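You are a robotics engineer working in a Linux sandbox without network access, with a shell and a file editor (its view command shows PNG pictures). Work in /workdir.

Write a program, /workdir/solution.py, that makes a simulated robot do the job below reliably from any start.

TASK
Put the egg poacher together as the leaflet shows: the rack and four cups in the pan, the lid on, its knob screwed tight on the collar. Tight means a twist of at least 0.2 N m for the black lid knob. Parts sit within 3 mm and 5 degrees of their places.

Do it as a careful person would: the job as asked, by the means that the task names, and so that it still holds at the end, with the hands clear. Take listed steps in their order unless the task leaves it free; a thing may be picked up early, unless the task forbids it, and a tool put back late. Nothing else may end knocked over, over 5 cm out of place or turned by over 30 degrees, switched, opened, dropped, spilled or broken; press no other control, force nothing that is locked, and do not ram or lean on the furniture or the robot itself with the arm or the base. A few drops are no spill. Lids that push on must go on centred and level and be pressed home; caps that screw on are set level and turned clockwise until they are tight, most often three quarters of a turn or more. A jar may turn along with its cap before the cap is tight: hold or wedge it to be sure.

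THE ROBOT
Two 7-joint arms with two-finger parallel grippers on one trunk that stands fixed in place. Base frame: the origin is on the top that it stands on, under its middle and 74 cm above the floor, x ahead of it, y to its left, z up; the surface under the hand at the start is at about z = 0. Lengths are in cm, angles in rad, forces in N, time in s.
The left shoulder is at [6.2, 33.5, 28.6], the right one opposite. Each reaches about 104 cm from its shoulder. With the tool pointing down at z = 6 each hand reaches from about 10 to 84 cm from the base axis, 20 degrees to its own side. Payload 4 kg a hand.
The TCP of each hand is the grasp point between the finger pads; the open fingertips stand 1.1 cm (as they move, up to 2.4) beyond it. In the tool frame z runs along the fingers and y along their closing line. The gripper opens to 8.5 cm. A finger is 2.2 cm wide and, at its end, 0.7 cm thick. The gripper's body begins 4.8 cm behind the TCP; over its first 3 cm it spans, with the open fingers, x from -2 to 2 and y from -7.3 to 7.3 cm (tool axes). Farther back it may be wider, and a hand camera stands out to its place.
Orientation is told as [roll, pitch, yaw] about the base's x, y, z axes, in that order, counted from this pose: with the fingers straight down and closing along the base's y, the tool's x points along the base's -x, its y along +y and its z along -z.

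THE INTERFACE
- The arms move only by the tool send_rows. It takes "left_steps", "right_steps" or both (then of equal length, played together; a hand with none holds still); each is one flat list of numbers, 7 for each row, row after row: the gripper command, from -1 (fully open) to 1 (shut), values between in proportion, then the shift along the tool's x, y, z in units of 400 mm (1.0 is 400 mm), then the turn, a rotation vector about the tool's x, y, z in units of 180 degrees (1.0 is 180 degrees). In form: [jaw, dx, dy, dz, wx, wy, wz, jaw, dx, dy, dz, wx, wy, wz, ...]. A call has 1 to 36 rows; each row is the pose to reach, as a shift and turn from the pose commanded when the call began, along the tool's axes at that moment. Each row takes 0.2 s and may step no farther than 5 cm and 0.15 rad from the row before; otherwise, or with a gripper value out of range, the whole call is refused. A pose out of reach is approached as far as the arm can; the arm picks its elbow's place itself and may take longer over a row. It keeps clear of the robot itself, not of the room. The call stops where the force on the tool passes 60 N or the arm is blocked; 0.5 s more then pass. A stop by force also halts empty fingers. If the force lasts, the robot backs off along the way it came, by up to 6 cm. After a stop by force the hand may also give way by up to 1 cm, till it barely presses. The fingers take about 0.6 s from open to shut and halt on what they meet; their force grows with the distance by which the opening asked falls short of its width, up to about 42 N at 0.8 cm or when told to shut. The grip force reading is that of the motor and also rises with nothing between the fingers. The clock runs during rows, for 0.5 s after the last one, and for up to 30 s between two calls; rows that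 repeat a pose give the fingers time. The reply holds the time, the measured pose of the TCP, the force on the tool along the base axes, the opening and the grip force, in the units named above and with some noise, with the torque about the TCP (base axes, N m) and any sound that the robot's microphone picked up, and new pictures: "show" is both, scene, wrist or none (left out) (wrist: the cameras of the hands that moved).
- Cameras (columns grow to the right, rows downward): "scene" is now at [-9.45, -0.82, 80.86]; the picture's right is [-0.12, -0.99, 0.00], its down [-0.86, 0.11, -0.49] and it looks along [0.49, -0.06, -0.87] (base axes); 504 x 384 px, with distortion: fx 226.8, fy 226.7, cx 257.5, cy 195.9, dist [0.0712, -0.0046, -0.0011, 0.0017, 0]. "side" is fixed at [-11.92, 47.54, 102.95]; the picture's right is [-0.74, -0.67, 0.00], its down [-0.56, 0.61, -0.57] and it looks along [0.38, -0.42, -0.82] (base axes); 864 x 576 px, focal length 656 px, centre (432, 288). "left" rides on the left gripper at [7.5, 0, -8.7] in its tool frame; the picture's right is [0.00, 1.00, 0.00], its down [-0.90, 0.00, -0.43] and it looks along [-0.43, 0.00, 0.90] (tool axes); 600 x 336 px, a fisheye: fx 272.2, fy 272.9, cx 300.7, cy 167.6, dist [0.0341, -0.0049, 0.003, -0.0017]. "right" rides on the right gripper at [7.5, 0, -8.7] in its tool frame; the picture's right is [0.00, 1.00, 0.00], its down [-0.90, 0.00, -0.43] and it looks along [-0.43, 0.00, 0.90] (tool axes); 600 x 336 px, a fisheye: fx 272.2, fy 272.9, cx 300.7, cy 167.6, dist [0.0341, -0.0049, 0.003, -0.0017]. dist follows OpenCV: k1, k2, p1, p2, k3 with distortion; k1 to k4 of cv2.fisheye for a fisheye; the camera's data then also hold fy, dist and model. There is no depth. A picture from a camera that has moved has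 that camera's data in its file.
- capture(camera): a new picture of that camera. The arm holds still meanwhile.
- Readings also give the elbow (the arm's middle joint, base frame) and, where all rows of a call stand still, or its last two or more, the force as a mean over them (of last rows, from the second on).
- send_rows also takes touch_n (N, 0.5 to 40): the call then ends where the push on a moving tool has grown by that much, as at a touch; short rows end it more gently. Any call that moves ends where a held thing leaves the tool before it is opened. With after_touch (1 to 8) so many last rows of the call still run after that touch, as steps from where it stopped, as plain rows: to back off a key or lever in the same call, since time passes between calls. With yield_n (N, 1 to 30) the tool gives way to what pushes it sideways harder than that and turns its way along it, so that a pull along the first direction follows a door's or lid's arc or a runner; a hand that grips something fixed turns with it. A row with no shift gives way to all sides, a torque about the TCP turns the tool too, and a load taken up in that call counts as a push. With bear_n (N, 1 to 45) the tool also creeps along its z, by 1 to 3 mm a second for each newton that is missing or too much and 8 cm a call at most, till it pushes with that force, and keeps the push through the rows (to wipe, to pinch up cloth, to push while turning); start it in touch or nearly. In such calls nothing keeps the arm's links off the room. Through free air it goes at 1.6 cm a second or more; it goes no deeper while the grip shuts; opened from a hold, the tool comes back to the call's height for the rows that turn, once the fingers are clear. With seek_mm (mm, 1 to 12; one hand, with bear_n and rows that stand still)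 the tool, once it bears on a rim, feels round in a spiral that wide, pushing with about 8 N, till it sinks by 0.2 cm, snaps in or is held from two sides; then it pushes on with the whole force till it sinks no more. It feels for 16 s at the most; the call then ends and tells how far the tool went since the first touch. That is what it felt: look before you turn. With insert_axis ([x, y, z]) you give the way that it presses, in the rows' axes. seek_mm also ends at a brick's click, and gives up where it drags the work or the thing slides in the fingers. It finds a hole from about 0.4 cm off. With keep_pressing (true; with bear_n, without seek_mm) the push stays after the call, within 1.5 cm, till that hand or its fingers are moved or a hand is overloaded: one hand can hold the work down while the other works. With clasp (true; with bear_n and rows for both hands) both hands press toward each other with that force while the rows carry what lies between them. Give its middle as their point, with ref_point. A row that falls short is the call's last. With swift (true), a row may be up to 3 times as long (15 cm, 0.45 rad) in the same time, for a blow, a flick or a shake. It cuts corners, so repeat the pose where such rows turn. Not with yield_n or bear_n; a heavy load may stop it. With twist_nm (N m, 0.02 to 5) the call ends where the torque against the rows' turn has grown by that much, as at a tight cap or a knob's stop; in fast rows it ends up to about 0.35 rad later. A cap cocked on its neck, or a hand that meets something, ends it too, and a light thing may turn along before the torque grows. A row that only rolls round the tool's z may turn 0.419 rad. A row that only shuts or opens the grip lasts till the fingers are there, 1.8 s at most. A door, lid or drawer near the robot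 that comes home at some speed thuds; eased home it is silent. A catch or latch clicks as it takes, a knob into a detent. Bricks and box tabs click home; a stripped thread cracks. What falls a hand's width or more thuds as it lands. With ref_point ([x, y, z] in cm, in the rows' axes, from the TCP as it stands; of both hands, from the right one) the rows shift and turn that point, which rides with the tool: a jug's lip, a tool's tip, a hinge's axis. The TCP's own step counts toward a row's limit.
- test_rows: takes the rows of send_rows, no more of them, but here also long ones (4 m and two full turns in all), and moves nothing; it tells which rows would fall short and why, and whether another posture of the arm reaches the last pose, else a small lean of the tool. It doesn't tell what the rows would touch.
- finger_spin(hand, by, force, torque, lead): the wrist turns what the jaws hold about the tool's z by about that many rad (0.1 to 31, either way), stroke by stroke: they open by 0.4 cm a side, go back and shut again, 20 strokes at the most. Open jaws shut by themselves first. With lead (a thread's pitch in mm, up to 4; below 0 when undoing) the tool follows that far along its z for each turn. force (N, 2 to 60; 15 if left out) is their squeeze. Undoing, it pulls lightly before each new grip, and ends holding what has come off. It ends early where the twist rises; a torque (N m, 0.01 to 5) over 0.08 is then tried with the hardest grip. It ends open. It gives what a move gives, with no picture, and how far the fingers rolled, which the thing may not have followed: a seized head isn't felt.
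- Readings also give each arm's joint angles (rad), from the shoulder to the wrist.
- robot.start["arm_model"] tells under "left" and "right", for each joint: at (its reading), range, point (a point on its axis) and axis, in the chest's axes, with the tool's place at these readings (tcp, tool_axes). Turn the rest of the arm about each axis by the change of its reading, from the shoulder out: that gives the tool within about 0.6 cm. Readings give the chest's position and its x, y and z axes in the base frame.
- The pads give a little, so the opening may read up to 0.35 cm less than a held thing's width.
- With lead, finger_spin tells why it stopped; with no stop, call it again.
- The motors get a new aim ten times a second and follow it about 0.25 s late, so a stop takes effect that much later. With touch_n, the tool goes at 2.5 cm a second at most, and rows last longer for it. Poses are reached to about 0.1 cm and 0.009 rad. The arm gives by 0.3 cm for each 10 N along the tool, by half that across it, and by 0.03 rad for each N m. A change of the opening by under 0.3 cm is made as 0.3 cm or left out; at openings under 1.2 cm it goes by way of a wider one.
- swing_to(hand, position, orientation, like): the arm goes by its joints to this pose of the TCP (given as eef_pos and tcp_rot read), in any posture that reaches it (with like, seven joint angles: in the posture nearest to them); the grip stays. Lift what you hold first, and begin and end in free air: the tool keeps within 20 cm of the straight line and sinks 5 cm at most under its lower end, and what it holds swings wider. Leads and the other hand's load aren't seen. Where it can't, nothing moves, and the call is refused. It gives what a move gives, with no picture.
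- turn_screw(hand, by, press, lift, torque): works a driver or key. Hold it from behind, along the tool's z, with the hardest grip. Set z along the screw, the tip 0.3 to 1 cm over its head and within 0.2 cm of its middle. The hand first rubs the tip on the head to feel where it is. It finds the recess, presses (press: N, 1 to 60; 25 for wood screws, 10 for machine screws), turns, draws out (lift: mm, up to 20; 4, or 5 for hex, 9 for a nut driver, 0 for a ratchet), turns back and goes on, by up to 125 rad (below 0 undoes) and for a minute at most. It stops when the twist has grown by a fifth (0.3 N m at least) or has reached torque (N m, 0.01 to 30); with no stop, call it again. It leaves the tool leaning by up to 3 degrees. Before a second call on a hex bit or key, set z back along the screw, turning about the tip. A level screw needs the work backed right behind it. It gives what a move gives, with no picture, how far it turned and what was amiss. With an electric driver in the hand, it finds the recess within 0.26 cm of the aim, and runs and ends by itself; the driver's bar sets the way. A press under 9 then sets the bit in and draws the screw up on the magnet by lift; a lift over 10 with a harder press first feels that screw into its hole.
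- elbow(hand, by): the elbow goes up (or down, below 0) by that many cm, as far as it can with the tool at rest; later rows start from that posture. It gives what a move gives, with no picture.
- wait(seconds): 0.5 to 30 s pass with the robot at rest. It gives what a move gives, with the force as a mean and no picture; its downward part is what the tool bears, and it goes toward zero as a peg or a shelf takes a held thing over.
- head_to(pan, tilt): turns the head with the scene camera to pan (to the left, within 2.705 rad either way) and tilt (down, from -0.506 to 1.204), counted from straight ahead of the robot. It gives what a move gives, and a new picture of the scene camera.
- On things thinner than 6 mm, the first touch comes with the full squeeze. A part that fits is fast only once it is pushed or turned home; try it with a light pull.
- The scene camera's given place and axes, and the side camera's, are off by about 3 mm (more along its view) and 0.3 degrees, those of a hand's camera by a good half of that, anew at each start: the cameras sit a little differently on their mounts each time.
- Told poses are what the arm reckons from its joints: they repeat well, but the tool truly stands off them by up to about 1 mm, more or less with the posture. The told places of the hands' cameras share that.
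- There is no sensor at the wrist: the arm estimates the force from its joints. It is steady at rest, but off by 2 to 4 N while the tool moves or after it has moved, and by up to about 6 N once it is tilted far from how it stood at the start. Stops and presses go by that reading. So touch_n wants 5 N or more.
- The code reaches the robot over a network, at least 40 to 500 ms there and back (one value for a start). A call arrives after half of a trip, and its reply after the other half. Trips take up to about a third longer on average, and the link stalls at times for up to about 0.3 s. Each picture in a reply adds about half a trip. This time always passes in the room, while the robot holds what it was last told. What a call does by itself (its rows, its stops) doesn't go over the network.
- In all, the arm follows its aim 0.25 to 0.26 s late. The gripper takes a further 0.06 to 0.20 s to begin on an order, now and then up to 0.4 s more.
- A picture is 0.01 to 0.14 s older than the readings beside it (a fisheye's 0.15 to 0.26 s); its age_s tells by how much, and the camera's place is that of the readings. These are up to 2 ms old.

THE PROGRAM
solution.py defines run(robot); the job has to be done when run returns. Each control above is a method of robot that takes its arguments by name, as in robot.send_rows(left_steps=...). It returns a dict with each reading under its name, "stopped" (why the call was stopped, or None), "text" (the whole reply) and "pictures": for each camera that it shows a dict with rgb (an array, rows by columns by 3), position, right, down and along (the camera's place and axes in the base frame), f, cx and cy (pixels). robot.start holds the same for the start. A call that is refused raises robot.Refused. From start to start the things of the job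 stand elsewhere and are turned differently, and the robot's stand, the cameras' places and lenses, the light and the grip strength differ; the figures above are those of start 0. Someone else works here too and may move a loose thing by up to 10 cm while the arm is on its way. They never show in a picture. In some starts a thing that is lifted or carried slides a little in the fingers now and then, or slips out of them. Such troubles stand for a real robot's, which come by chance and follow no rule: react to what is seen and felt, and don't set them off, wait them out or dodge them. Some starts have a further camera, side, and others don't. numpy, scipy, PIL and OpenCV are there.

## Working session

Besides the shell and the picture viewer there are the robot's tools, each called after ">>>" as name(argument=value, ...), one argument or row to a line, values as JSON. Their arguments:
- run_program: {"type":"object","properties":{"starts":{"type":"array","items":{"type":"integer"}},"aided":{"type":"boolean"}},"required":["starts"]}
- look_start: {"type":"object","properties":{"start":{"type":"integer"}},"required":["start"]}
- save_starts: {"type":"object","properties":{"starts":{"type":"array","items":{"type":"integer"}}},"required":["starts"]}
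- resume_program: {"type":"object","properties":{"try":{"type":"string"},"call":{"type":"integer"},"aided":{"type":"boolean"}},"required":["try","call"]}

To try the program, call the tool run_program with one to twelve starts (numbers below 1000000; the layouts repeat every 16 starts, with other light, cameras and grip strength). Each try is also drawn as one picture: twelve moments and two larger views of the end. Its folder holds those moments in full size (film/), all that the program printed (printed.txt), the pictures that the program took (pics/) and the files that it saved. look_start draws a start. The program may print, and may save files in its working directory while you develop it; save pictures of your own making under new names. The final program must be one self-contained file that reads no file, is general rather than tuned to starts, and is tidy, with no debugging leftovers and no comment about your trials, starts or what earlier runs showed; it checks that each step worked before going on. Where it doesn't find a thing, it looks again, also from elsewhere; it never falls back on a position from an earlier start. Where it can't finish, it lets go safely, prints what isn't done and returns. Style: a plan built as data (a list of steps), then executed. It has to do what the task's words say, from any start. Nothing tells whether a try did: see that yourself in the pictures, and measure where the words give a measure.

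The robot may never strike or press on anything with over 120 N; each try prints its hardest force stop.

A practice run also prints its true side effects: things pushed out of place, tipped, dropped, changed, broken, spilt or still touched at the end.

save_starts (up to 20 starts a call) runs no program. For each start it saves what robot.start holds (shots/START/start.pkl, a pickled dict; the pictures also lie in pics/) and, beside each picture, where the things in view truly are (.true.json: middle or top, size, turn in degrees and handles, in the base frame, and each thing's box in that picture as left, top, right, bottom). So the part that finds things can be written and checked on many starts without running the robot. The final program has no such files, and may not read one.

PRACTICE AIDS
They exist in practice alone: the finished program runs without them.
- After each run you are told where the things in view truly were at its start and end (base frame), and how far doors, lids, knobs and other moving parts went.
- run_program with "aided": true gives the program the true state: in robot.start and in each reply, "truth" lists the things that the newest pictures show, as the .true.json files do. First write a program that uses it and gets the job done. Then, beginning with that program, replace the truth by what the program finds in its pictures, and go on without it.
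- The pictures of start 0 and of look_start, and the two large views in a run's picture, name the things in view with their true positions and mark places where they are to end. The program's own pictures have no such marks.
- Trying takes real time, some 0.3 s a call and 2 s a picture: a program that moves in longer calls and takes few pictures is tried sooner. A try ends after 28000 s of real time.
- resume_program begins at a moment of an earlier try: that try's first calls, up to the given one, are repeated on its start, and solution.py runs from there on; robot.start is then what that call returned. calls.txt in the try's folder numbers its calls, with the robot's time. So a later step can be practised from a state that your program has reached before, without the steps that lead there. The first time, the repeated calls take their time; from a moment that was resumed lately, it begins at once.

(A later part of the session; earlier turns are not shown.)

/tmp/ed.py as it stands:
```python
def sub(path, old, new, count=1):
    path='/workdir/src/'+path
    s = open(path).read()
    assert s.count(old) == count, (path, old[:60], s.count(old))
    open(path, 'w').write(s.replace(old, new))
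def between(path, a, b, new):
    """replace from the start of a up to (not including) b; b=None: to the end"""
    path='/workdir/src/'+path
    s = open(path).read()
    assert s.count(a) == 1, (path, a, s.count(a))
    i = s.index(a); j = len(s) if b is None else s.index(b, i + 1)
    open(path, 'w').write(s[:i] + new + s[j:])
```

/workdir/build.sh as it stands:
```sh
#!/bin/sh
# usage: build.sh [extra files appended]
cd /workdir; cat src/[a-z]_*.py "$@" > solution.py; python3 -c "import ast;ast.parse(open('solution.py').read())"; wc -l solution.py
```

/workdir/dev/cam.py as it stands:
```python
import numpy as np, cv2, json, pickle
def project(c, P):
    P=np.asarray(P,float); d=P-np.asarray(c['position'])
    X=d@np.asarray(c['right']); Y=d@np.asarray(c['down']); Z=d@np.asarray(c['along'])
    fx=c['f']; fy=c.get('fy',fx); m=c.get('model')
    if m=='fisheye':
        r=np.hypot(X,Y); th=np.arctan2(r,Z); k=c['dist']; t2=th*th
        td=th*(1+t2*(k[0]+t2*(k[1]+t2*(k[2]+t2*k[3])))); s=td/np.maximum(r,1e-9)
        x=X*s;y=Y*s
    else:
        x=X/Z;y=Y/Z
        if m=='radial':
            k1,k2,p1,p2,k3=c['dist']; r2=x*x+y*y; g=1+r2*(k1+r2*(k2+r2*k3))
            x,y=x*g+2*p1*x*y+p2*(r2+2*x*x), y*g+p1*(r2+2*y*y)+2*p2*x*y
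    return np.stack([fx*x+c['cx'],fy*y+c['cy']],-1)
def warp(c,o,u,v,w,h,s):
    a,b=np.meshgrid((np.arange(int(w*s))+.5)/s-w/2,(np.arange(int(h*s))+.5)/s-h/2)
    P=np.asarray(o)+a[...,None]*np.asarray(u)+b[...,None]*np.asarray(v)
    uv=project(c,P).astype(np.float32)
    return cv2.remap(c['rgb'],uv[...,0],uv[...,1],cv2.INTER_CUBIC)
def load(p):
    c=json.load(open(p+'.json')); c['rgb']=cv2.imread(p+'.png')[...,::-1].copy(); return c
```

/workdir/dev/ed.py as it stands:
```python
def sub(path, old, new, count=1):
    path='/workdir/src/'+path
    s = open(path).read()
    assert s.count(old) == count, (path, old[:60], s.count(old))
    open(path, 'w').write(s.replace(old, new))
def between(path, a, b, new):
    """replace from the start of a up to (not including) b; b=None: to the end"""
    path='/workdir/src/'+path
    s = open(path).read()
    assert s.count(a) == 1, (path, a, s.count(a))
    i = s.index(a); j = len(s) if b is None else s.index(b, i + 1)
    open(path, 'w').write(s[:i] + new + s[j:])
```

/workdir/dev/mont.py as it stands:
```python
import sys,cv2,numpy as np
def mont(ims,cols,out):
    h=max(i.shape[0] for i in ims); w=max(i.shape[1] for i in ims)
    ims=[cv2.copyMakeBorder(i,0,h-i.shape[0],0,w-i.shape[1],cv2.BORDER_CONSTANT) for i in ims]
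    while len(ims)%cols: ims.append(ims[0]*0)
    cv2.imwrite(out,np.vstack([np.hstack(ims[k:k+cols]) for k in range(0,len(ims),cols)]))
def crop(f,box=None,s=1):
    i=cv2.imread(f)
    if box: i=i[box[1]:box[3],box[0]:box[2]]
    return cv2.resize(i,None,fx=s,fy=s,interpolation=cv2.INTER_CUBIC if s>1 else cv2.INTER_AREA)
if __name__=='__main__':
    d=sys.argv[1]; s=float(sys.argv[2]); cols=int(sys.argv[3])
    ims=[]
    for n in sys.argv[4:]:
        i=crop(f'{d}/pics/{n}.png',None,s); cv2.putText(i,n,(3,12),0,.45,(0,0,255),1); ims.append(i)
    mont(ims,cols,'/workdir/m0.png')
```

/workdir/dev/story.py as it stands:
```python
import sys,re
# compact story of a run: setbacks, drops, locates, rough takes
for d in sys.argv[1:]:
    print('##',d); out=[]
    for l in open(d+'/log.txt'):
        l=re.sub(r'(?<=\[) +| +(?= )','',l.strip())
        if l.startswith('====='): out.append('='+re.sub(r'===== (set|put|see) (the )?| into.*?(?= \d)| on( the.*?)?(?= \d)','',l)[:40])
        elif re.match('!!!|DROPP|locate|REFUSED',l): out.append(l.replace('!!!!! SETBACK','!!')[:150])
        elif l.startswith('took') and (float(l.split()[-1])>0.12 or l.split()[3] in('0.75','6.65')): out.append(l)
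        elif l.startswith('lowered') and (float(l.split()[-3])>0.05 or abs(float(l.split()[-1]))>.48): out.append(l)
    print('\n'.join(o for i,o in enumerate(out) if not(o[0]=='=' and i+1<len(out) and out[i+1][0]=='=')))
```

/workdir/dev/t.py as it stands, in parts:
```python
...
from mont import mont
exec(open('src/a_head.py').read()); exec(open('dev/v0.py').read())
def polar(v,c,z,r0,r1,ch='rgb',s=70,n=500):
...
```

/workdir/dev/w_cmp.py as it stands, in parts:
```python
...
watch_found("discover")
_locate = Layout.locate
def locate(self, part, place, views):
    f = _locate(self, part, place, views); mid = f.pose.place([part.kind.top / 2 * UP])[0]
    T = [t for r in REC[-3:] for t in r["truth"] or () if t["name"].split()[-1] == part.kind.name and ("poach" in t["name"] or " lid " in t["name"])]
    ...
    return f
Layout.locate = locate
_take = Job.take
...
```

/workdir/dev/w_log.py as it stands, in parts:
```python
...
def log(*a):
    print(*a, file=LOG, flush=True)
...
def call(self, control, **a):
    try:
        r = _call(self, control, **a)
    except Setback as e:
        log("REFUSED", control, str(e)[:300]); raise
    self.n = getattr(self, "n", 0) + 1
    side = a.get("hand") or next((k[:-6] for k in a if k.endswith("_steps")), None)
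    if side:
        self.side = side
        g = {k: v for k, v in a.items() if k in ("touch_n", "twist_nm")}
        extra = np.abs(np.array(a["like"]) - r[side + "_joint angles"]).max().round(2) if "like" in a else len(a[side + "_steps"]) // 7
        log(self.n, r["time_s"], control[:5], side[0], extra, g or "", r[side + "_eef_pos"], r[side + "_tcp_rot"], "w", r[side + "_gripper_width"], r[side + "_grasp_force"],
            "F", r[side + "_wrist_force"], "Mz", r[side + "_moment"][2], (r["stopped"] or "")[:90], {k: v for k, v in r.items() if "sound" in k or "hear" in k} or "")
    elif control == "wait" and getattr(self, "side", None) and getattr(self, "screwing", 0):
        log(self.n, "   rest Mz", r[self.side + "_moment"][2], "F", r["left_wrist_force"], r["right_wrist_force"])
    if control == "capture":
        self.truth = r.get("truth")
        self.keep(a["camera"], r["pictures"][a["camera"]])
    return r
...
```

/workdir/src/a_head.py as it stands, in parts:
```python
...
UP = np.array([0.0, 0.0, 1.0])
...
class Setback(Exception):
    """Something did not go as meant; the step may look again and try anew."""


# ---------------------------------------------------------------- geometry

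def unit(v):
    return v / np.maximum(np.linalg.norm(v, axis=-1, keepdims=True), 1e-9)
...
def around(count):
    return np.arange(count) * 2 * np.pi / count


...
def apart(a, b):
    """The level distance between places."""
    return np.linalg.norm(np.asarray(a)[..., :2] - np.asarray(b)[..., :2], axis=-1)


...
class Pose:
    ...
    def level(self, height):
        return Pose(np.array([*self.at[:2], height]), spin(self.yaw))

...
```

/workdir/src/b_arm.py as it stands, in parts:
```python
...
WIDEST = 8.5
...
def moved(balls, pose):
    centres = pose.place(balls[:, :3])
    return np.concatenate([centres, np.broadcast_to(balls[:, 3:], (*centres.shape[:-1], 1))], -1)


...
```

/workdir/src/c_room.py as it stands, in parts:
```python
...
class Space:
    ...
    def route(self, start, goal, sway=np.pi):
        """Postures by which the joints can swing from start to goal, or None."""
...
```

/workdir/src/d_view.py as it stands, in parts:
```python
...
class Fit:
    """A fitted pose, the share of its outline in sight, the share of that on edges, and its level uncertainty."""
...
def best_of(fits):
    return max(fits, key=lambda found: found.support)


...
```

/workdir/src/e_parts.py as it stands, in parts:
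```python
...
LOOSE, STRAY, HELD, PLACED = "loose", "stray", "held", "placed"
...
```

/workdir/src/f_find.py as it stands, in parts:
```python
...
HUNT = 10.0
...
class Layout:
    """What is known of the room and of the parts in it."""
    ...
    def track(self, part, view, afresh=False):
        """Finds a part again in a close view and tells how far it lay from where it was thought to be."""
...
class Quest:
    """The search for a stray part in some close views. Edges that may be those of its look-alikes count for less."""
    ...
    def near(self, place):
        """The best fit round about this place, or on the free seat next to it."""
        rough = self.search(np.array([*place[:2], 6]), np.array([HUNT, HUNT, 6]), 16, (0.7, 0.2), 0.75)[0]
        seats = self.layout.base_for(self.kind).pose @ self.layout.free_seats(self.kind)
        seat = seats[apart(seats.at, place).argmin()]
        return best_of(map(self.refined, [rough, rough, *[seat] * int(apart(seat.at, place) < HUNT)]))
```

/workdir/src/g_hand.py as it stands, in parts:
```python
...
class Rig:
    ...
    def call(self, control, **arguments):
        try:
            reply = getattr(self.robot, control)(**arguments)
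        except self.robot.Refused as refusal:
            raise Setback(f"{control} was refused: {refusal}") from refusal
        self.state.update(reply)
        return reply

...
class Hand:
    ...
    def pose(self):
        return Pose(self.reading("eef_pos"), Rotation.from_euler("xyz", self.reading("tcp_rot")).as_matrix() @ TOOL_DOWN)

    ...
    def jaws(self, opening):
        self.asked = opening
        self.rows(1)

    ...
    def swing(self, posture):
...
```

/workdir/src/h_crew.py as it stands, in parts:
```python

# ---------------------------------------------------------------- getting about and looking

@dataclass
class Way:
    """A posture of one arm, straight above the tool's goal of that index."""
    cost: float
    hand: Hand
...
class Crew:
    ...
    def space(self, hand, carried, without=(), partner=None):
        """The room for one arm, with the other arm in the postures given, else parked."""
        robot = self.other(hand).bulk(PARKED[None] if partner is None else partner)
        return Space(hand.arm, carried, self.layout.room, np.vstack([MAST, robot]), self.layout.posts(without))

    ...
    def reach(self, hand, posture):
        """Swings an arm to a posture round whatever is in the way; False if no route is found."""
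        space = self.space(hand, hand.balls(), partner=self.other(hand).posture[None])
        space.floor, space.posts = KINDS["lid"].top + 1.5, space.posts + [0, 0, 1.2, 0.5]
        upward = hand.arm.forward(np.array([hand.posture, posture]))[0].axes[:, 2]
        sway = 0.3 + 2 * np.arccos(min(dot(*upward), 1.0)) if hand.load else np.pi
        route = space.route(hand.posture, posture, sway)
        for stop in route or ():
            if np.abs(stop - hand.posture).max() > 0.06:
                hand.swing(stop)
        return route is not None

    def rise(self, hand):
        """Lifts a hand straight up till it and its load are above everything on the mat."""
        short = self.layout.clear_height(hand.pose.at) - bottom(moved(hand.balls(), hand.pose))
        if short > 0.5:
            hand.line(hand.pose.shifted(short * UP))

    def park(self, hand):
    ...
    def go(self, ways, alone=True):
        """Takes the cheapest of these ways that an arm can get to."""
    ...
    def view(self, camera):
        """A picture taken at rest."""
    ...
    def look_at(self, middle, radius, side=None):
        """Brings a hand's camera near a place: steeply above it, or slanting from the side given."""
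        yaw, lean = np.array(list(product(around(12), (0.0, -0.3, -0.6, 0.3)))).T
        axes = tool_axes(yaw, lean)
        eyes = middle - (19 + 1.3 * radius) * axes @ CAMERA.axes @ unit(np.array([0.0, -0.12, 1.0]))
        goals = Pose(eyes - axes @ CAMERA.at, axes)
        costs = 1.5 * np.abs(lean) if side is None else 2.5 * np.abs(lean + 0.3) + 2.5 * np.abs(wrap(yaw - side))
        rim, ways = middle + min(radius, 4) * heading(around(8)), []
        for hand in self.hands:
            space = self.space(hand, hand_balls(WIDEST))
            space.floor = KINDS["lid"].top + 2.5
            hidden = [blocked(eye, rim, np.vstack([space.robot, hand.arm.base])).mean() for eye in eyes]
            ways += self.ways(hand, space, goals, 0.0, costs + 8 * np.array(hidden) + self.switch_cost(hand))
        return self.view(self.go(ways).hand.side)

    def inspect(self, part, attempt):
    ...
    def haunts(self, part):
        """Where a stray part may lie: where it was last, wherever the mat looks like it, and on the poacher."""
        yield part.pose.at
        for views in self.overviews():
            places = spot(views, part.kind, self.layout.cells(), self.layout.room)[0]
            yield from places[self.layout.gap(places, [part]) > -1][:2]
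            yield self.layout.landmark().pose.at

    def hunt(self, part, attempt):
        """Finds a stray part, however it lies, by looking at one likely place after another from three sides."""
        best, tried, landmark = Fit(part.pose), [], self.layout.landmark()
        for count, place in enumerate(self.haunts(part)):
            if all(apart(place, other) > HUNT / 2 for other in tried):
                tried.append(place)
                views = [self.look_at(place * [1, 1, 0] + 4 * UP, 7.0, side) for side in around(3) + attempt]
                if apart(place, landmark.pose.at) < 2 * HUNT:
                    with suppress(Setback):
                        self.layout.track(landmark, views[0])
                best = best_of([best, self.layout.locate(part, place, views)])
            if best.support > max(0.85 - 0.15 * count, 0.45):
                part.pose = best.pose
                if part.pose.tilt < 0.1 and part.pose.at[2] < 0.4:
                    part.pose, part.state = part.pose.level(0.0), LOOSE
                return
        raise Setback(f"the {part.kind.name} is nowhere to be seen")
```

```bash
cd /workdir && cat dev/L.py dev/t35.py dev/ev.sh; cd runs; python3 ../dev/story.py 016_start20 016_start21 016_start22 | cut -c1-170 | head -150
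```

```text
import glob,json,pickle,sys,time
sys.path.insert(0,'/workdir/dev')
exec(''.join(open(f).read() for f in sorted(glob.glob('/workdir/src/[a-z]_*.py'))))
from cam import load
from mont import mont
np.set_printoptions(precision=2,suppress=True,linewidth=160)
def start(s): return pickle.load(open(f'/workdir/shots/{s}/start.pkl','rb'))
def truth(s):
    T={}
    for f in glob.glob(f'/workdir/shots/{s}/pics/*.true.json'):
        for t in json.load(open(f))['things']: T[(t['name'],tuple(t['centre']))]=t
    return [dict(t,kind=t['name'].split()[-1]) for t in T.values() if 'poach' in t['name'] or ' lid ' in t['name']]
def arms(st):
    chest=Pose(np.array(st['chest position']),np.array(st['chest axes']).T)
    return {h:Arm(st['arm_model'][h],chest) for h in SIDES}
def records(run):
    R=pickle.load(open(f'/workdir/runs/{run}/rec.pkl','rb'))
    for r in R: r['pic']['rgb']=cv2.imdecode(r['pic']['rgb'],1); r['run']=run
    return R
def tool_of(st,h): return Pose(np.array(st[h+'_eef_pos']),Rotation.from_euler('xyz',st[h+'_tcp_rot']).as_matrix()@TOOL_DOWN)
def outlines(): return {k:v.looks.outline for k,v in KINDS.items()}
def overlay(view,outline,pose,scale=3,size=None,through=False,gamma=1):
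    t=Trace.of(view,outline,pose,2,through); px=view.project(t.points) if t else []; o,f=t.offsets(2) if t else ([],[])
    im=np.ascontiguousarray(np.asarray(view.camera['rgb'])[...,::-1])
    if gamma!=1: im=(255*(im/255.)**gamma).astype('uint8')
    if not len(px): px=view.project(pose.at[None]); o=[]
    lo,hi=px.min(0)-10,px.max(0)+10
    if size: scale=size/max(hi-lo); c=(lo+hi)/2; lo=c-size/scale/2; hi=c+size/scale/2
    M=np.array([[scale,0,-lo[0]*scale],[0,scale,-lo[1]*scale]]); im=cv2.warpAffine(im,M,tuple(np.round((hi-lo)*scale).astype(int).tolist()),flags=cv2.INTER_CUBIC)
    for p,oo,ff in zip(px,o,f): cv2.circle(im,tuple(np.round((p-lo)*scale*16).astype(int).tolist()),20,(0,255,0) if ff and abs(oo)<1.2 else (0,0,255),-1,cv2.LINE_AA,4)
    return im
def dataset(*runs):
    """records with a View and the true poses"""
    out=[]
    for run in runs:
        R=records(run); A=arms(R[0]['state'])
        mount={h:best_of([camera_mount(View(r['pic'],NOTHING),r['state'][h+'_gripper_width']) for r in R if r['cam']==h and r['state'][h+'_gripper_width']>8.3][:4]).pose for h in SIDES}
        for r in R[4:]:
            st=r['state']; B=[MAST]
            for h in SIDES: B+=[A[h].base,*(b[0] for b in A[h].balls(np.array([st[h+'_joint angles']]),hand_balls(st[h+'_gripper_width'])))]
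            v=r['view']=View(r['pic'],np.vstack(B),mount.get(r['cam']) or Pose(np.zeros(3)))
            r['true']=[(t['name'].split()[-1],t) for t in r['truth'] or () if t['name'].split()[-1] in KINDS and ('poach' in t['name'] or ' lid ' in t['name'])]
            if r['cam'] in r['loads']:
                k,at,ax=r['loads'][r['cam']]; v.held=Part(KINDS[k],tool_of(st,r['cam'])@Pose(at,ax).inverse())
            out.append(r)
    return out
def cases(D,kind,what=('track','gauge','confirm')):
    for r in D:
        for t in r['tags']:
            if t[0] in what and t[1]==kind: yield r,t[0],Pose(np.array(t[2]),spin(t[3]))
def crop(r,at,half,size=450,gamma=.7):
    v=r['view']; c=v.project(np.array([at]))[0]; d=np.linalg.norm(at-v.eye.at); h=half/d*v.camera['f']; s=size/2/h
    im=np.ascontiguousarray(np.asarray(v.camera['rgb'])[...,::-1]); im=(255*(im/255.)**gamma).astype('uint8')
    M=np.array([[s,0,size/2-c[0]*s],[0,s,size/2-c[1]*s]])
    return cv2.warpAffine(im,M,(size,size),flags=cv2.INTER_CUBIC),lambda P:np.round((v.project(np.array(P,float))*s+M[:,2])).astype(int)
def start_views(s):
    st=start(s); A=arms(st); B=[MAST]
    for h in SIDES: B+=[A[h].base,*(b[0] for b in A[h].balls(np.array([st[h+'_joint angles']]),hand_balls(st[h+'_gripper_width'])))]
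    return {c:View(p,np.vstack(B)) for c,p in st['pictures'].items()}
def true_room(T):
    lf=[t for t in T if t['kind']=='leaflet'][0]['centre']
    return Room(lf[1]-60,lf[1]+60,-8,lf[0]+12,np.array([lf[0]-9.65,lf[1],0]))
def loc_case(c):
    """layout, part, views and the true stray thing of a recorded locate case"""
    views=[]
    for pic,balls,at in c['views']:
        v=View({**pic,'rgb':cv2.imdecode(pic['rgb'],1)},balls); v.eye=Pose(at,v.eye.axes); views.append(v)
    lay=Layout(None)
    for k,at,ax,state,me in c['parts']:
        lay.parts.append(Part(KINDS[k],Pose(at,ax),state))
        if me: part=lay.parts[-1]
    T=[t for k,t in c['true'] if k==c['kind']]
    for p in lay.known(part.kind):
        if p is not part and T:
            d=[np.linalg.norm(t['centre']-p.pose.place([p.kind.top/2*UP])[0]) for t in T]
            if min(d)<1.5: T.pop(int(np.argmin(d)))
    return lay,part,views,(T[0] if T else None)
from L import *
import os
C=pickle.load(open('loc16.pkl','rb'))
for i in map(int,sys.argv[1:]):
    lay,part,views,t=loc_case(C[i]); t0=time.time()
    f=Quest(lay,part,views,int(os.environ.get('P') or 0)).near(C[i]['place']); mid=f.pose.place([part.kind.top/2*UP])[0]
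    d=np.linalg.norm(mid-t['centre']) if t else 99
    print(i,part.kind.name,'OK  ' if d<.5 and abs(np.degrees(f.pose.tilt)-t['tilt'])<7 else 'BAD ' if t and apart(t['centre'],C[i]['place'])<11 else 'none','sup %.2f d %.2f tilt %.0f/%s yaw %.0f/%s'%(f.support,d,np.degrees(f.pose.tilt),t and t['tilt'],np.degrees(f.pose.yaw),t and t['yaw']),'%.0fs'%(time.time()-t0),flush=True)
export OMP_NUM_THREADS=1 OPENBLAS_NUM_THREADS=1 P="$1"; T=${T:-t32.py}
python3 $T ${A:-40 59 62 63 74 77 117 161 180 90} > o0 &  python3 $T ${B:-3 5 145 24 82 85 97 33 86} > o1; wait; echo "# $1"; cat o0 o1
## 016_start20
=rack 34.5
DROPPING rack over [38.01 13.35 10.52]
!! the rack slipped out of the fingers
locate rack near [38.02 13.36 0. ] support 0.91 mid [37.99 13.42 7. ] tilt/yaw [0. 136.] true ([38.0, 13.4, 7.0], 0, -135.0)
=cup 1 156.5
!! swing_to was refused: it found no way there; nothing moved
REFUSED swing_to swing_to was refused: it found no way there; nothing moved
=cup 3 230.9
took cup grip 6.65 reads 6.59 19.0 lean 0.15 tilt 0.00
DROPPING cup over [35.7 11.36 11.19]
!! the cup slipped out of the fingers
locate cup near [35.7 11.29 0. ] support 0.78 mid [35.17 13.08 7.43] tilt/yaw [1. 117.] true ([35.3, 13.1, 7.3], 0, 113.0)
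took cup grip 6.65 reads 6.55 20.9 lean 0.01 tilt 0.02
=cup 4 416.1
DROPPING cup over [43.92 12.62 11.14]
!! the cup slipped out of the fingers
locate cup near [43.92 12.62 0. ] support 0.93 mid [43.72 11.71 7.72] tilt/yaw [12. -27.] true ([43.7, 11.6, 7.7], 12, -30.0)
took cup grip 6.65 reads 6.69 21.9 lean 0.20 tilt 0.21
=collar 583.9
DROPPING collar over [38.05 6.07 15.45]
!! the collar slipped out of the fingers
locate collar near [38.03 6.08 0. ] support 0.88 mid [38.23 5.95 9.54] tilt/yaw [5. -7.] true ([38.3, 5.9, 9.6], 5, 83.0)
!! swing_to was refused: it found no way there; nothing moved
REFUSED swing_to swing_to was refused: it found no way there; nothing moved
=knob 703.3
DROPPING knob over [38.99 12.6 15.42]
!! the knob slipped out of the fingers
locate knob near [39.01 12.61 0. ] support 0.96 mid [39.09 12.73 10.48] tilt/yaw [3. -136.] true ([39.1, 12.7, 10.5], 5, 131.0)
====== let go and take the hands away 827
## 016_start21
=rack 34.7
DROPPING rack over [35.38 12.48 10.47]
!! the rack slipped out of the fingers
locate rack near [35.38 12.47 0. ] support 0.91 mid [35.23 12.51 7. ] tilt/yaw [0. 76.] true ([35.3, 12.5, 7.0], 0, 75.0)
!! the rack slipped out of the fingers
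locate rack near [39.02 42.11 0. ] support 1.00 mid [39.43 41.82 1.4 ] tilt/yaw [0. -120.] true ([39.4, 41.8, 1.4], 0, 150.0)
!! the rack slipped out of the fingers
locate rack near [39.47 41.83 0. ] support 0.99 mid [39.33 41.79 1.4 ] tilt/yaw [0. 151.] true ([39.3, 41.8, 1.4], 0, 150.0)
=cup 1 245.2
!! swing_to was refused: it found no way there; nothing moved
REFUSED swing_to swing_to was refused: it found no way there; nothing moved
=cup 2 288.0
DROPPING cup over [42.76 11.33 11.18]
!! the cup slipped out of the fingers
locate cup near [42.78 11.34 0. ] support 0.56 mid [42.79 13.33 7.01] tilt/yaw [21. 52.] true ([42.8, 13.1, 6.7], 45, 75.0)
!! swing_to was refused: it found no way there; nothing moved
REFUSED swing_to swing_to was refused: it found no way there; nothing moved
locate cup near [42.78 11.34 0. ] support 0.54 mid [42.77 13.54 6.98] tilt/yaw [25. -159.] true ([42.8, 13.1, 6.7], 45, 75.0)
took cup grip 6.65 reads 6.68 23.5 lean 0.30 tilt 0.43
lowered [39. 36. 0.] tilt 0.00 short 1.12
locate cup near [38.99 35.96 1.12] support 0.96 mid [39. 34.83 2.37] tilt/yaw [2. 85.] true ([39.0, 34.8, 2.3], 0, 85.0)
!! the cup slipped out of the fingers
locate cup near [39.62 27.77 0. ] support 0.93 mid [39.64 29.1 2.35] tilt/yaw [1. 97.] true ([39.6, 29.1, 2.3], 0, 97.0)
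=cup 4 600.7
!! swing_to was refused: it found no way there; nothing moved
REFUSED swing_to swing_to was refused: it found no way there; nothing moved
took cup grip 0.75 reads 0.88 42.0 lean 0.30 tilt 0.01
lowered [21. -3. 0.] tilt 0.00 short 1.41
locate cup near [21.01 -2.95 1.43] support 0.95 mid [22.01 -3.73 2.33] tilt/yaw [1. 141.] true ([22.0, -3.7, 2.3], 0, 143.0)
DROPPING cup over [43.4 5.48 11.15]
!! the cup slipped out of the fingers
locate cup near [43.4 5.47 0. ] support 0.75 mid [42.48 5.89 6.56] tilt/yaw [23. -162.] true ([42.6, 5.9, 6.4], 22, -164.0)
locate cup near [38.95 9.55 0. ] support 0.78 mid [42.56 5.87 6.49] tilt/yaw [23. -166.] true ([42.6, 5.9, 6.4], 22, -164.0)
took cup grip 6.65 reads 6.52 19.8 lean 0.15 tilt 0.40
=collar 884.8
DROPPING collar over [34.41 8.27 15.39]
!! the collar slipped out of the fingers
locate collar near [34.4 8.28 0. ] support 0.88 mid [33.91 8.29 9.49] tilt/yaw [2. 24.] true ([34.0, 8.3, 9.5], 5, -51.0)
lowered [38.94 9.59 9.3 ] tilt 0.00 short 2.30
=knob 1016.1
!! swing_to was refused: it found no way there; nothing moved
REFUSED swing_to swing_to was refused: it found no way there; nothing moved
====== let go and take the hands away 105
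## 016_start22
=rack 41.1
DROPPING rack over [38.2 10.31 10.44]
!! the rack slipped out of the fingers
locate rack near [38.21 10.33 0. ] support 0.77 mid [38.25 10.25 7.05] tilt/yaw [2. 16.] true ([38.3, 10.3, 7.0], 0, -75.0)
locate rack near [35.38 4.48 0. ] support 0.85 mid [38.35 10.25 7. ] tilt/yaw [0. -76.] true ([38.3, 10.3, 7.0], 0, -75.0)
=cup 1 198.9
!! the fingers did not close on the cup
locate cup near [16.08 8.84 0. ] support 0.96 mid [19.77 3.08 2.35] tilt/yaw [1. 7.] true ([19.7, 3.1, 2.3], 0, 6.0)
took cup grip 6.65 reads 6.57 16.1 lean 0.01 tilt 0.00
!! swing_to was refused: it found no way there; nothing moved
REFUSED swing_to swing_to was refused: it found no way there; nothing moved
=cup 2 318.0
DROPPING cup over [36.13 4.38 11.23]
!! the cup slipped out of the fingers
locate cup near [36.13 4.4 0. ] support 0.76 mid [38.96 0.91 5.79] tilt/yaw [37. 1.] true ([38.9, 0.9, 5.6], 36, 1.0)
took cup grip 0.75 reads 0.97 33.9 lean 0.36 tilt 0.65
=cup 3 471.6
took cup grip 6.65 reads 6.72 19.8 lean 0.15 tilt 0.00
=cup 4 550.1
took cup grip 6.65 reads 6.59 16.7 lean 0.01 tilt 0.00
DROPPING cup over [36.91 3.7 11.15]
!! the cup slipped out of the fingers
locate cup near [36.91 3.76 0. ] support 0.79 mid [38.81 1.2 6.34] tilt/yaw [57. -96.] true ([38.8, 1.2, 6.1], 58, -98.0)
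took cup grip 0.75 reads 0.99 33.9 lean 0.68 tilt 0.99
=knob 832.4
DROPPING knob over [29.91 1.25 15.38]
!! the knob slipped out of the fingers
locate knob near [29.92 1.23 0. ] support 0.56 mid [36.73 -7.49 3.82] tilt/yaw [124. 118.] true ([6.3, -5.4, 1.8], 96, 116.0)
locate knob near [7. -6. 0.] support 1.00 mid [6.31 -5.46 1.83] tilt/yaw [97. -63.] true ([6.3, -5.4, 1.8], 96, 116.0)
!! no arm can get there
locate knob near [5.05 -6.04 2. ] support 1.00 mid [6.35 -5.43 1.82] tilt/yaw [97. -116.] true ([6.3, -5.4, 1.8], 96, 116.0)
!! no arm can get there
locate knob near [5.09 -6.01 1.98] support 1.00 mid [6.33 -5.48 1.82] tilt/yaw [96. -72.] true ([6.3, -5.4, 1.8], 96, 116.0)
!! no arm can get there
locate knob near [5.05 -6.01 1.97] support 0.99 mid [6.35 -5.45 1.81] tilt/yaw [96. -64.] true ([6.3, -5.4, 1.8], 96, 116.0)
!! no arm can get there
locate knob near [5.07 -6.01 1.97] support 1.00 mid [6.3 -5.46 1.8 ] tilt/yaw [95. -70.] true ([6.3, -5.4, 1.8], 96, 116.0)
!! no arm can get there
locate knob near [5.02 -6.01 1.93] support 1.00 mid [6.35 -5.45 1.84] tilt/yaw [98. -67.] true ([6.3, -5.4, 1.8], 96, 116.0)
!! no arm can get there
locate knob near [5.08 -6.01 2.03] support 0.99 mid [6.33 -5.45 1.84] tilt/yaw [98. -37.] true ([6.3, -5.4, 1.8], 96, 116.0)
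!! no arm can get there
locate knob near [5.05 -5.98 2.02] support 1.00 mid [6.32 -5.46 1.81] tilt/yaw [96. 97.] true ([6.3, -5.4, 1.8], 96, 116.0)
!! no arm can get there
locate knob near [5.06 -6.03 1.96] support 0.98 mid [6.32 -5.45 1.82] tilt/yaw [97. 104.] true ([6.3, -5.4, 1.8], 96, 116.0)
!! no arm can get there
locate knob near [5.03 -5.97 1.98] support 0.90 mid [6.32 -5.46 1.82] tilt/yaw [96. 105.] true ([6.3, -5.4, 1.8], 96, 116.0)
!! no arm can get there
locate knob near [5.04 -6.01 1.97] support 0.99 mid [6.3 -5.45 1.8 ] tilt/yaw [96. -69.] true ([6.3, -5.4, 1.8], 96, 116.0)
!! no arm can get there
====== let go and take the hands away 121
```

```bash
cd /workdir/dev && cat > e1.py <<'EOF'
from ed import *
sub('a_head.py','''may look again and try anew."""
''','''may look again and try anew."""


class Refusal(Setback):
    """The robot declined a call, and nothing has moved."""
''')
sub('g_hand.py','raise Setback(f"{control} was refused: {refusal}") from refusal','raise Refusal(str(refusal)) from refusal')
between('h_crew.py','        route = space.route(hand.posture, posture, sway)','    def rise(','''        route = space.route(hand.posture, posture, sway)
        for pieces in (1, 3) if route else ():
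            with suppress(Refusal):
                while route:
                    for stop in np.linspace(hand.posture, route[0], pieces + 1)[1:]:
                        if np.abs(stop - hand.posture).max() > 0.06:
                            hand.swing(stop)
                    route.pop(0)
                return True
        return False

''')
sub('h_crew.py','''        return self.view(self.go(ways).hand.side)
''','''        hand = self.go(ways).hand
        if hand.width < WIDEST - 0.2 and not hand.load:
            hand.jaws(WIDEST)
        return self.view(hand.side)
''')
between('h_crew.py','    def hunt(',None,'''    def hunt(self, part, attempt):
        """Finds a stray part, however it lies, by looking at one likely place after another from three sides."""
        best, tried, landmark = Fit(part.pose), [], self.layout.landmark()
        for count, place in enumerate(self.haunts(part)):
            if all(apart(place, other) > HUNT / 2 for other in tried):
                tried.append(place)
                views = [self.look_at(place * [1, 1, 0] + 4 * UP, 7.0, side) for side in around(3) + attempt]
                if apart(place, landmark.pose.at) < 2 * HUNT:
                    with suppress(Setback):
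                        self.layout.track(landmark, views[0])
                best = best_of([best, Quest(self.layout, part, views, attempt).near(place)])
            if best.support > (max(CERTAIN - 0.12 * count, LIKELY) if attempt % 4 else CERTAIN):
                break
        if best.support < POSSIBLE:
            raise Setback(f"the {part.kind.name} is nowhere to be seen")
        part.pose = best.pose
        if part.pose.tilt < 0.1 and part.pose.at[2] < 0.4:
            part.pose, part.state = part.pose.level(0.0), LOOSE
''')
sub('h_crew.py','''getting about and looking

''','''getting about and looking

CERTAIN, LIKELY, POSSIBLE = 0.8, 0.45, 0.22


''')
EOF
python3 e1.py; sed -n 1,20p ../src/h_crew.py; grep -n "SETBACK\|REFUSED" ../runs/016_start2[01]/log.txt | head -40
```

```text
# ---------------------------------------------------------------- getting about and looking

CERTAIN, LIKELY, POSSIBLE = 0.8, 0.45, 0.22


@dataclass
class Way:
    """A posture of one arm, straight above the tool's goal of that index."""
    cost: float
    hand: Hand
    index: int
    posture: np.ndarray
    load: Load = None


class Crew:
    """The two arms and their cameras."""

../runs/016_start20/log.txt:25:!!!!! SETBACK the rack slipped out of the fingers
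../runs/016_start20/log.txt:91:!!!!! SETBACK swing_to was refused: it found no way there; nothing moved
../runs/016_start20/log.txt:92:REFUSED swing_to swing_to was refused: it found no way there; nothing moved
../runs/016_start20/log.txt:168:!!!!! SETBACK the cup slipped out of the fingers
../runs/016_start20/log.txt:238:!!!!! SETBACK the cup slipped out of the fingers
../runs/016_start20/log.txt:339:!!!!! SETBACK the collar slipped out of the fingers
../runs/016_start20/log.txt:367:!!!!! SETBACK swing_to was refused: it found no way there; nothing moved
../runs/016_start20/log.txt:368:REFUSED swing_to swing_to was refused: it found no way there; nothing moved
../runs/016_start20/log.txt:413:!!!!! SETBACK the knob slipped out of the fingers
../runs/016_start21/log.txt:25:!!!!! SETBACK the rack slipped out of the fingers
../runs/016_start21/log.txt:65:!!!!! SETBACK the rack slipped out of the fingers
../runs/016_start21/log.txt:82:!!!!! SETBACK the rack slipped out of the fingers
../runs/016_start21/log.txt:125:!!!!! SETBACK swing_to was refused: it found no way there; nothing moved
../runs/016_start21/log.txt:126:REFUSED swing_to swing_to was refused: it found no way there; nothing moved
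../runs/016_start21/log.txt:157:!!!!! SETBACK the cup slipped out of the fingers
../runs/016_start21/log.txt:164:!!!!! SETBACK swing_to was refused: it found no way there; nothing moved
../runs/016_start21/log.txt:165:REFUSED swing_to swing_to was refused: it found no way there; nothing moved
../runs/016_start21/log.txt:212:!!!!! SETBACK the cup slipped out of the fingers
../runs/016_start21/log.txt:269:!!!!! SETBACK swing_to was refused: it found no way there; nothing moved
../runs/016_start21/log.txt:270:REFUSED swing_to swing_to was refused: it found no way there; nothing moved
../runs/016_start21/log.txt:311:!!!!! SETBACK the cup slipped out of the fingers
../runs/016_start21/log.txt:417:!!!!! SETBACK the collar slipped out of the fingers
../runs/016_start21/log.txt:487:!!!!! SETBACK swing_to was refused: it found no way there; nothing moved
../runs/016_start21/log.txt:488:REFUSED swing_to swing_to was refused: it found no way there; nothing moved
```

```bash
cd /workdir/dev && python3 - <<'EOF'
s=open('w_cmp.py').read()
s=s.replace('''_locate = Layout.locate
def locate(self, part, place, views):
    f = _locate(self, part, place, views); mid''','''_locate = Quest.near
def locate(quest, place):
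    self, part = quest.layout, quest.part
    f = _locate(quest, place); mid''').replace('Layout.locate = locate','Quest.near = locate')
open('w_cmp.py','w').write(s)
s=open('w_log.py').read()
s=s.replace('log("REFUSED", control, str(e)[:300]); raise','log("REFUSED", control, str(e)[:300], a.get("like") and (np.array(a["like"]), np.array(self.state[a["hand"] + "_joint angles"]))); raise')
open('w_log.py','w').write(s)
EOF
export OMP_NUM_THREADS=1 OPENBLAS_NUM_THREADS=1; (python3 fake.py 0 1 2 3 4 5 6 7 > o0 2>&1 & python3 fake.py 8 9 10 11 12 13 14 15 > o1 2>&1; wait); cat o0 o1 | cut -c1-330
```

```text
0 The egg poacher is put together.
   sim 521s cpu 11s swings 42 [rack l 0.00] [cup l 0.00] [cup l 0.00] [cup r 0.00] [cup r 0.00] [lid r 0.00] [collar l 0.30] [knob l 0.15]
1 The egg poacher is put together.
   sim 578s cpu 11s swings 45 [rack r 0.00] [cup r 0.00] [cup l 0.00] [cup l 0.15] [cup r 0.00] [lid r 0.00] [collar r 0.30] [knob*3.5 l 0.60] [down 0.60 tilt 0.00 z 0.7] [knob l 0.00]
2 The egg poacher is put together.
   sim 534s cpu 10s swings 42 [rack r 0.00] [cup r 0.00] [cup l 0.00] [cup r 0.15] [cup r 0.00] [lid r 0.00] [collar l 0.15] [knob l 0.30]
3 The egg poacher is put together.
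   sim 525s cpu 9s swings 39 [rack r 0.00] [cup r 0.00] [cup r 0.00] [cup l 0.15] [cup r 0.00] [lid r 0.00] [collar r 0.00] [knob r 0.15]
4 The egg poacher is put together.
   sim 548s cpu 12s swings 38 [rack l 0.00] [cup l 0.15] [cup l 0.00] [cup*0.8 l 0.26] [down 0.26 tilt 0.00 z 1.6] [cup r 0.00] [cup r 0.00] [lid r 0.00] [collar l 0.00] [knob l 0.00]
5 The egg poacher is put together.
   sim 591s cpu 20s swings 41 [rack l 0.00] [cup l 0.00] [cup r 0.00] [cup*6.7 r 0.00] [down 0.00 tilt 0.00 z 1.4] [cup r 0.00] [cup*0.8 r 0.26] [down 0.26 tilt 0.00 z 1.6] [cup r 0.00] [lid r 0.00] [collar l 0.00] [knob l 0.15]
6 The egg poacher is put together.
   sim 659s cpu 21s swings 52 [rack l 0.00] [cup r 0.00] [cup r 0.00] [cup*6.7 r 0.30] [down 0.30 tilt 0.00 z 1.5] [cup l 0.00] [cup*6.7 l 0.00] [down 0.00 tilt 0.00 z 1.4] [cup l 0.00] [lid r 0.00] [collar l 0.00] [knob*3.5 l 0.60] [down 0.60 tilt 0.00 z 0.7] [knob r 0.00]
7 The egg poacher is put together.
   sim 539s cpu 10s swings 45 [rack l 0.00] [cup r 0.00] [cup l 0.15] [cup r 0.15] [cup l 0.15] [lid r 0.00] [collar l 0.15] [knob l 0.00]
8 The egg poacher is put together.
   sim 528s cpu 11s swings 43 [rack l 0.00] [cup l 0.15] [cup r 0.00] [cup l 0.00] [cup l 0.15] [lid r 0.00] [collar l 0.00] [knob r 0.00]
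9 The egg poacher is put together.
   sim 603s cpu 13s swings 49 [rack l 0.00] [cup l 0.00] [cup l 0.15] [cup*6.7 r 0.00] [down 0.00 tilt 0.00 z 1.4] [cup r 0.00] [cup*0.8 r 0.30] [down 0.30 tilt 0.00 z 1.7] [cup l 0.00] [lid r 0.00] [collar l 0.15] [knob l 0.30]
10 The egg poacher is put together.
   sim 534s cpu 8s swings 41 [rack r 0.00] [cup r 0.00] [cup l 0.00] [cup l 0.00] [cup r 0.00] [lid r 0.00] [collar l 0.00] [knob l 0.15]
11 The egg poacher is put together.
   sim 567s cpu 13s swings 43 [rack r 0.00] [cup r 0.00] [cup l 0.00] [cup*0.8 l 0.30] [down 0.30 tilt 0.00 z 1.7] [cup l 0.00] [cup r 0.15] [lid r 0.00] [collar r 0.30] [knob r 0.00]
12 The egg poacher is put together.
   sim 642s cpu 16s swings 44 [rack l 0.00] [cup l 0.15] [cup*0.8 l 0.26] [down 0.26 tilt 0.00 z 1.6] [cup l 0.00] [cup*0.8 r 0.26] [down 0.26 tilt 0.00 z 1.6] [cup r 0.00] [cup*0.8 r 0.30] [down 0.30 tilt 0.00 z 1.7] [cup r 0.00] [lid r 0.00] [collar l 0.00] [knob l 0.15]
13 The egg poacher is put together.
   sim 517s cpu 8s swings 40 [rack l 0.00] [cup l 0.00] [cup l 0.00] [cup l 0.00] [cup r 0.00] [lid r 0.00] [collar l 0.00] [knob l 0.30]
14 The egg poacher is put together.
   sim 598s cpu 10s swings 45 [rack r 0.00] [cup l 0.00] [cup r 0.15] [cup r 0.00] [cup*0.8 l 0.30] [down 0.30 tilt 0.00 z 1.7] [cup l 0.00] [lid r 0.00] [collar r 0.00] [knob r 0.00]
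15 The egg poacher is put together.
   sim 514s cpu 10s swings 38 [rack l 0.00] [cup l 0.00] [cup l 0.00] [cup l 0.00] [cup r 0.00] [lid r 0.00] [collar r 0.00] [knob r 0.15]
```

```bash
cd /workdir && ./build.sh dev/w_log.py dev/w_cmp.py
```

```text
1865 solution.py
```

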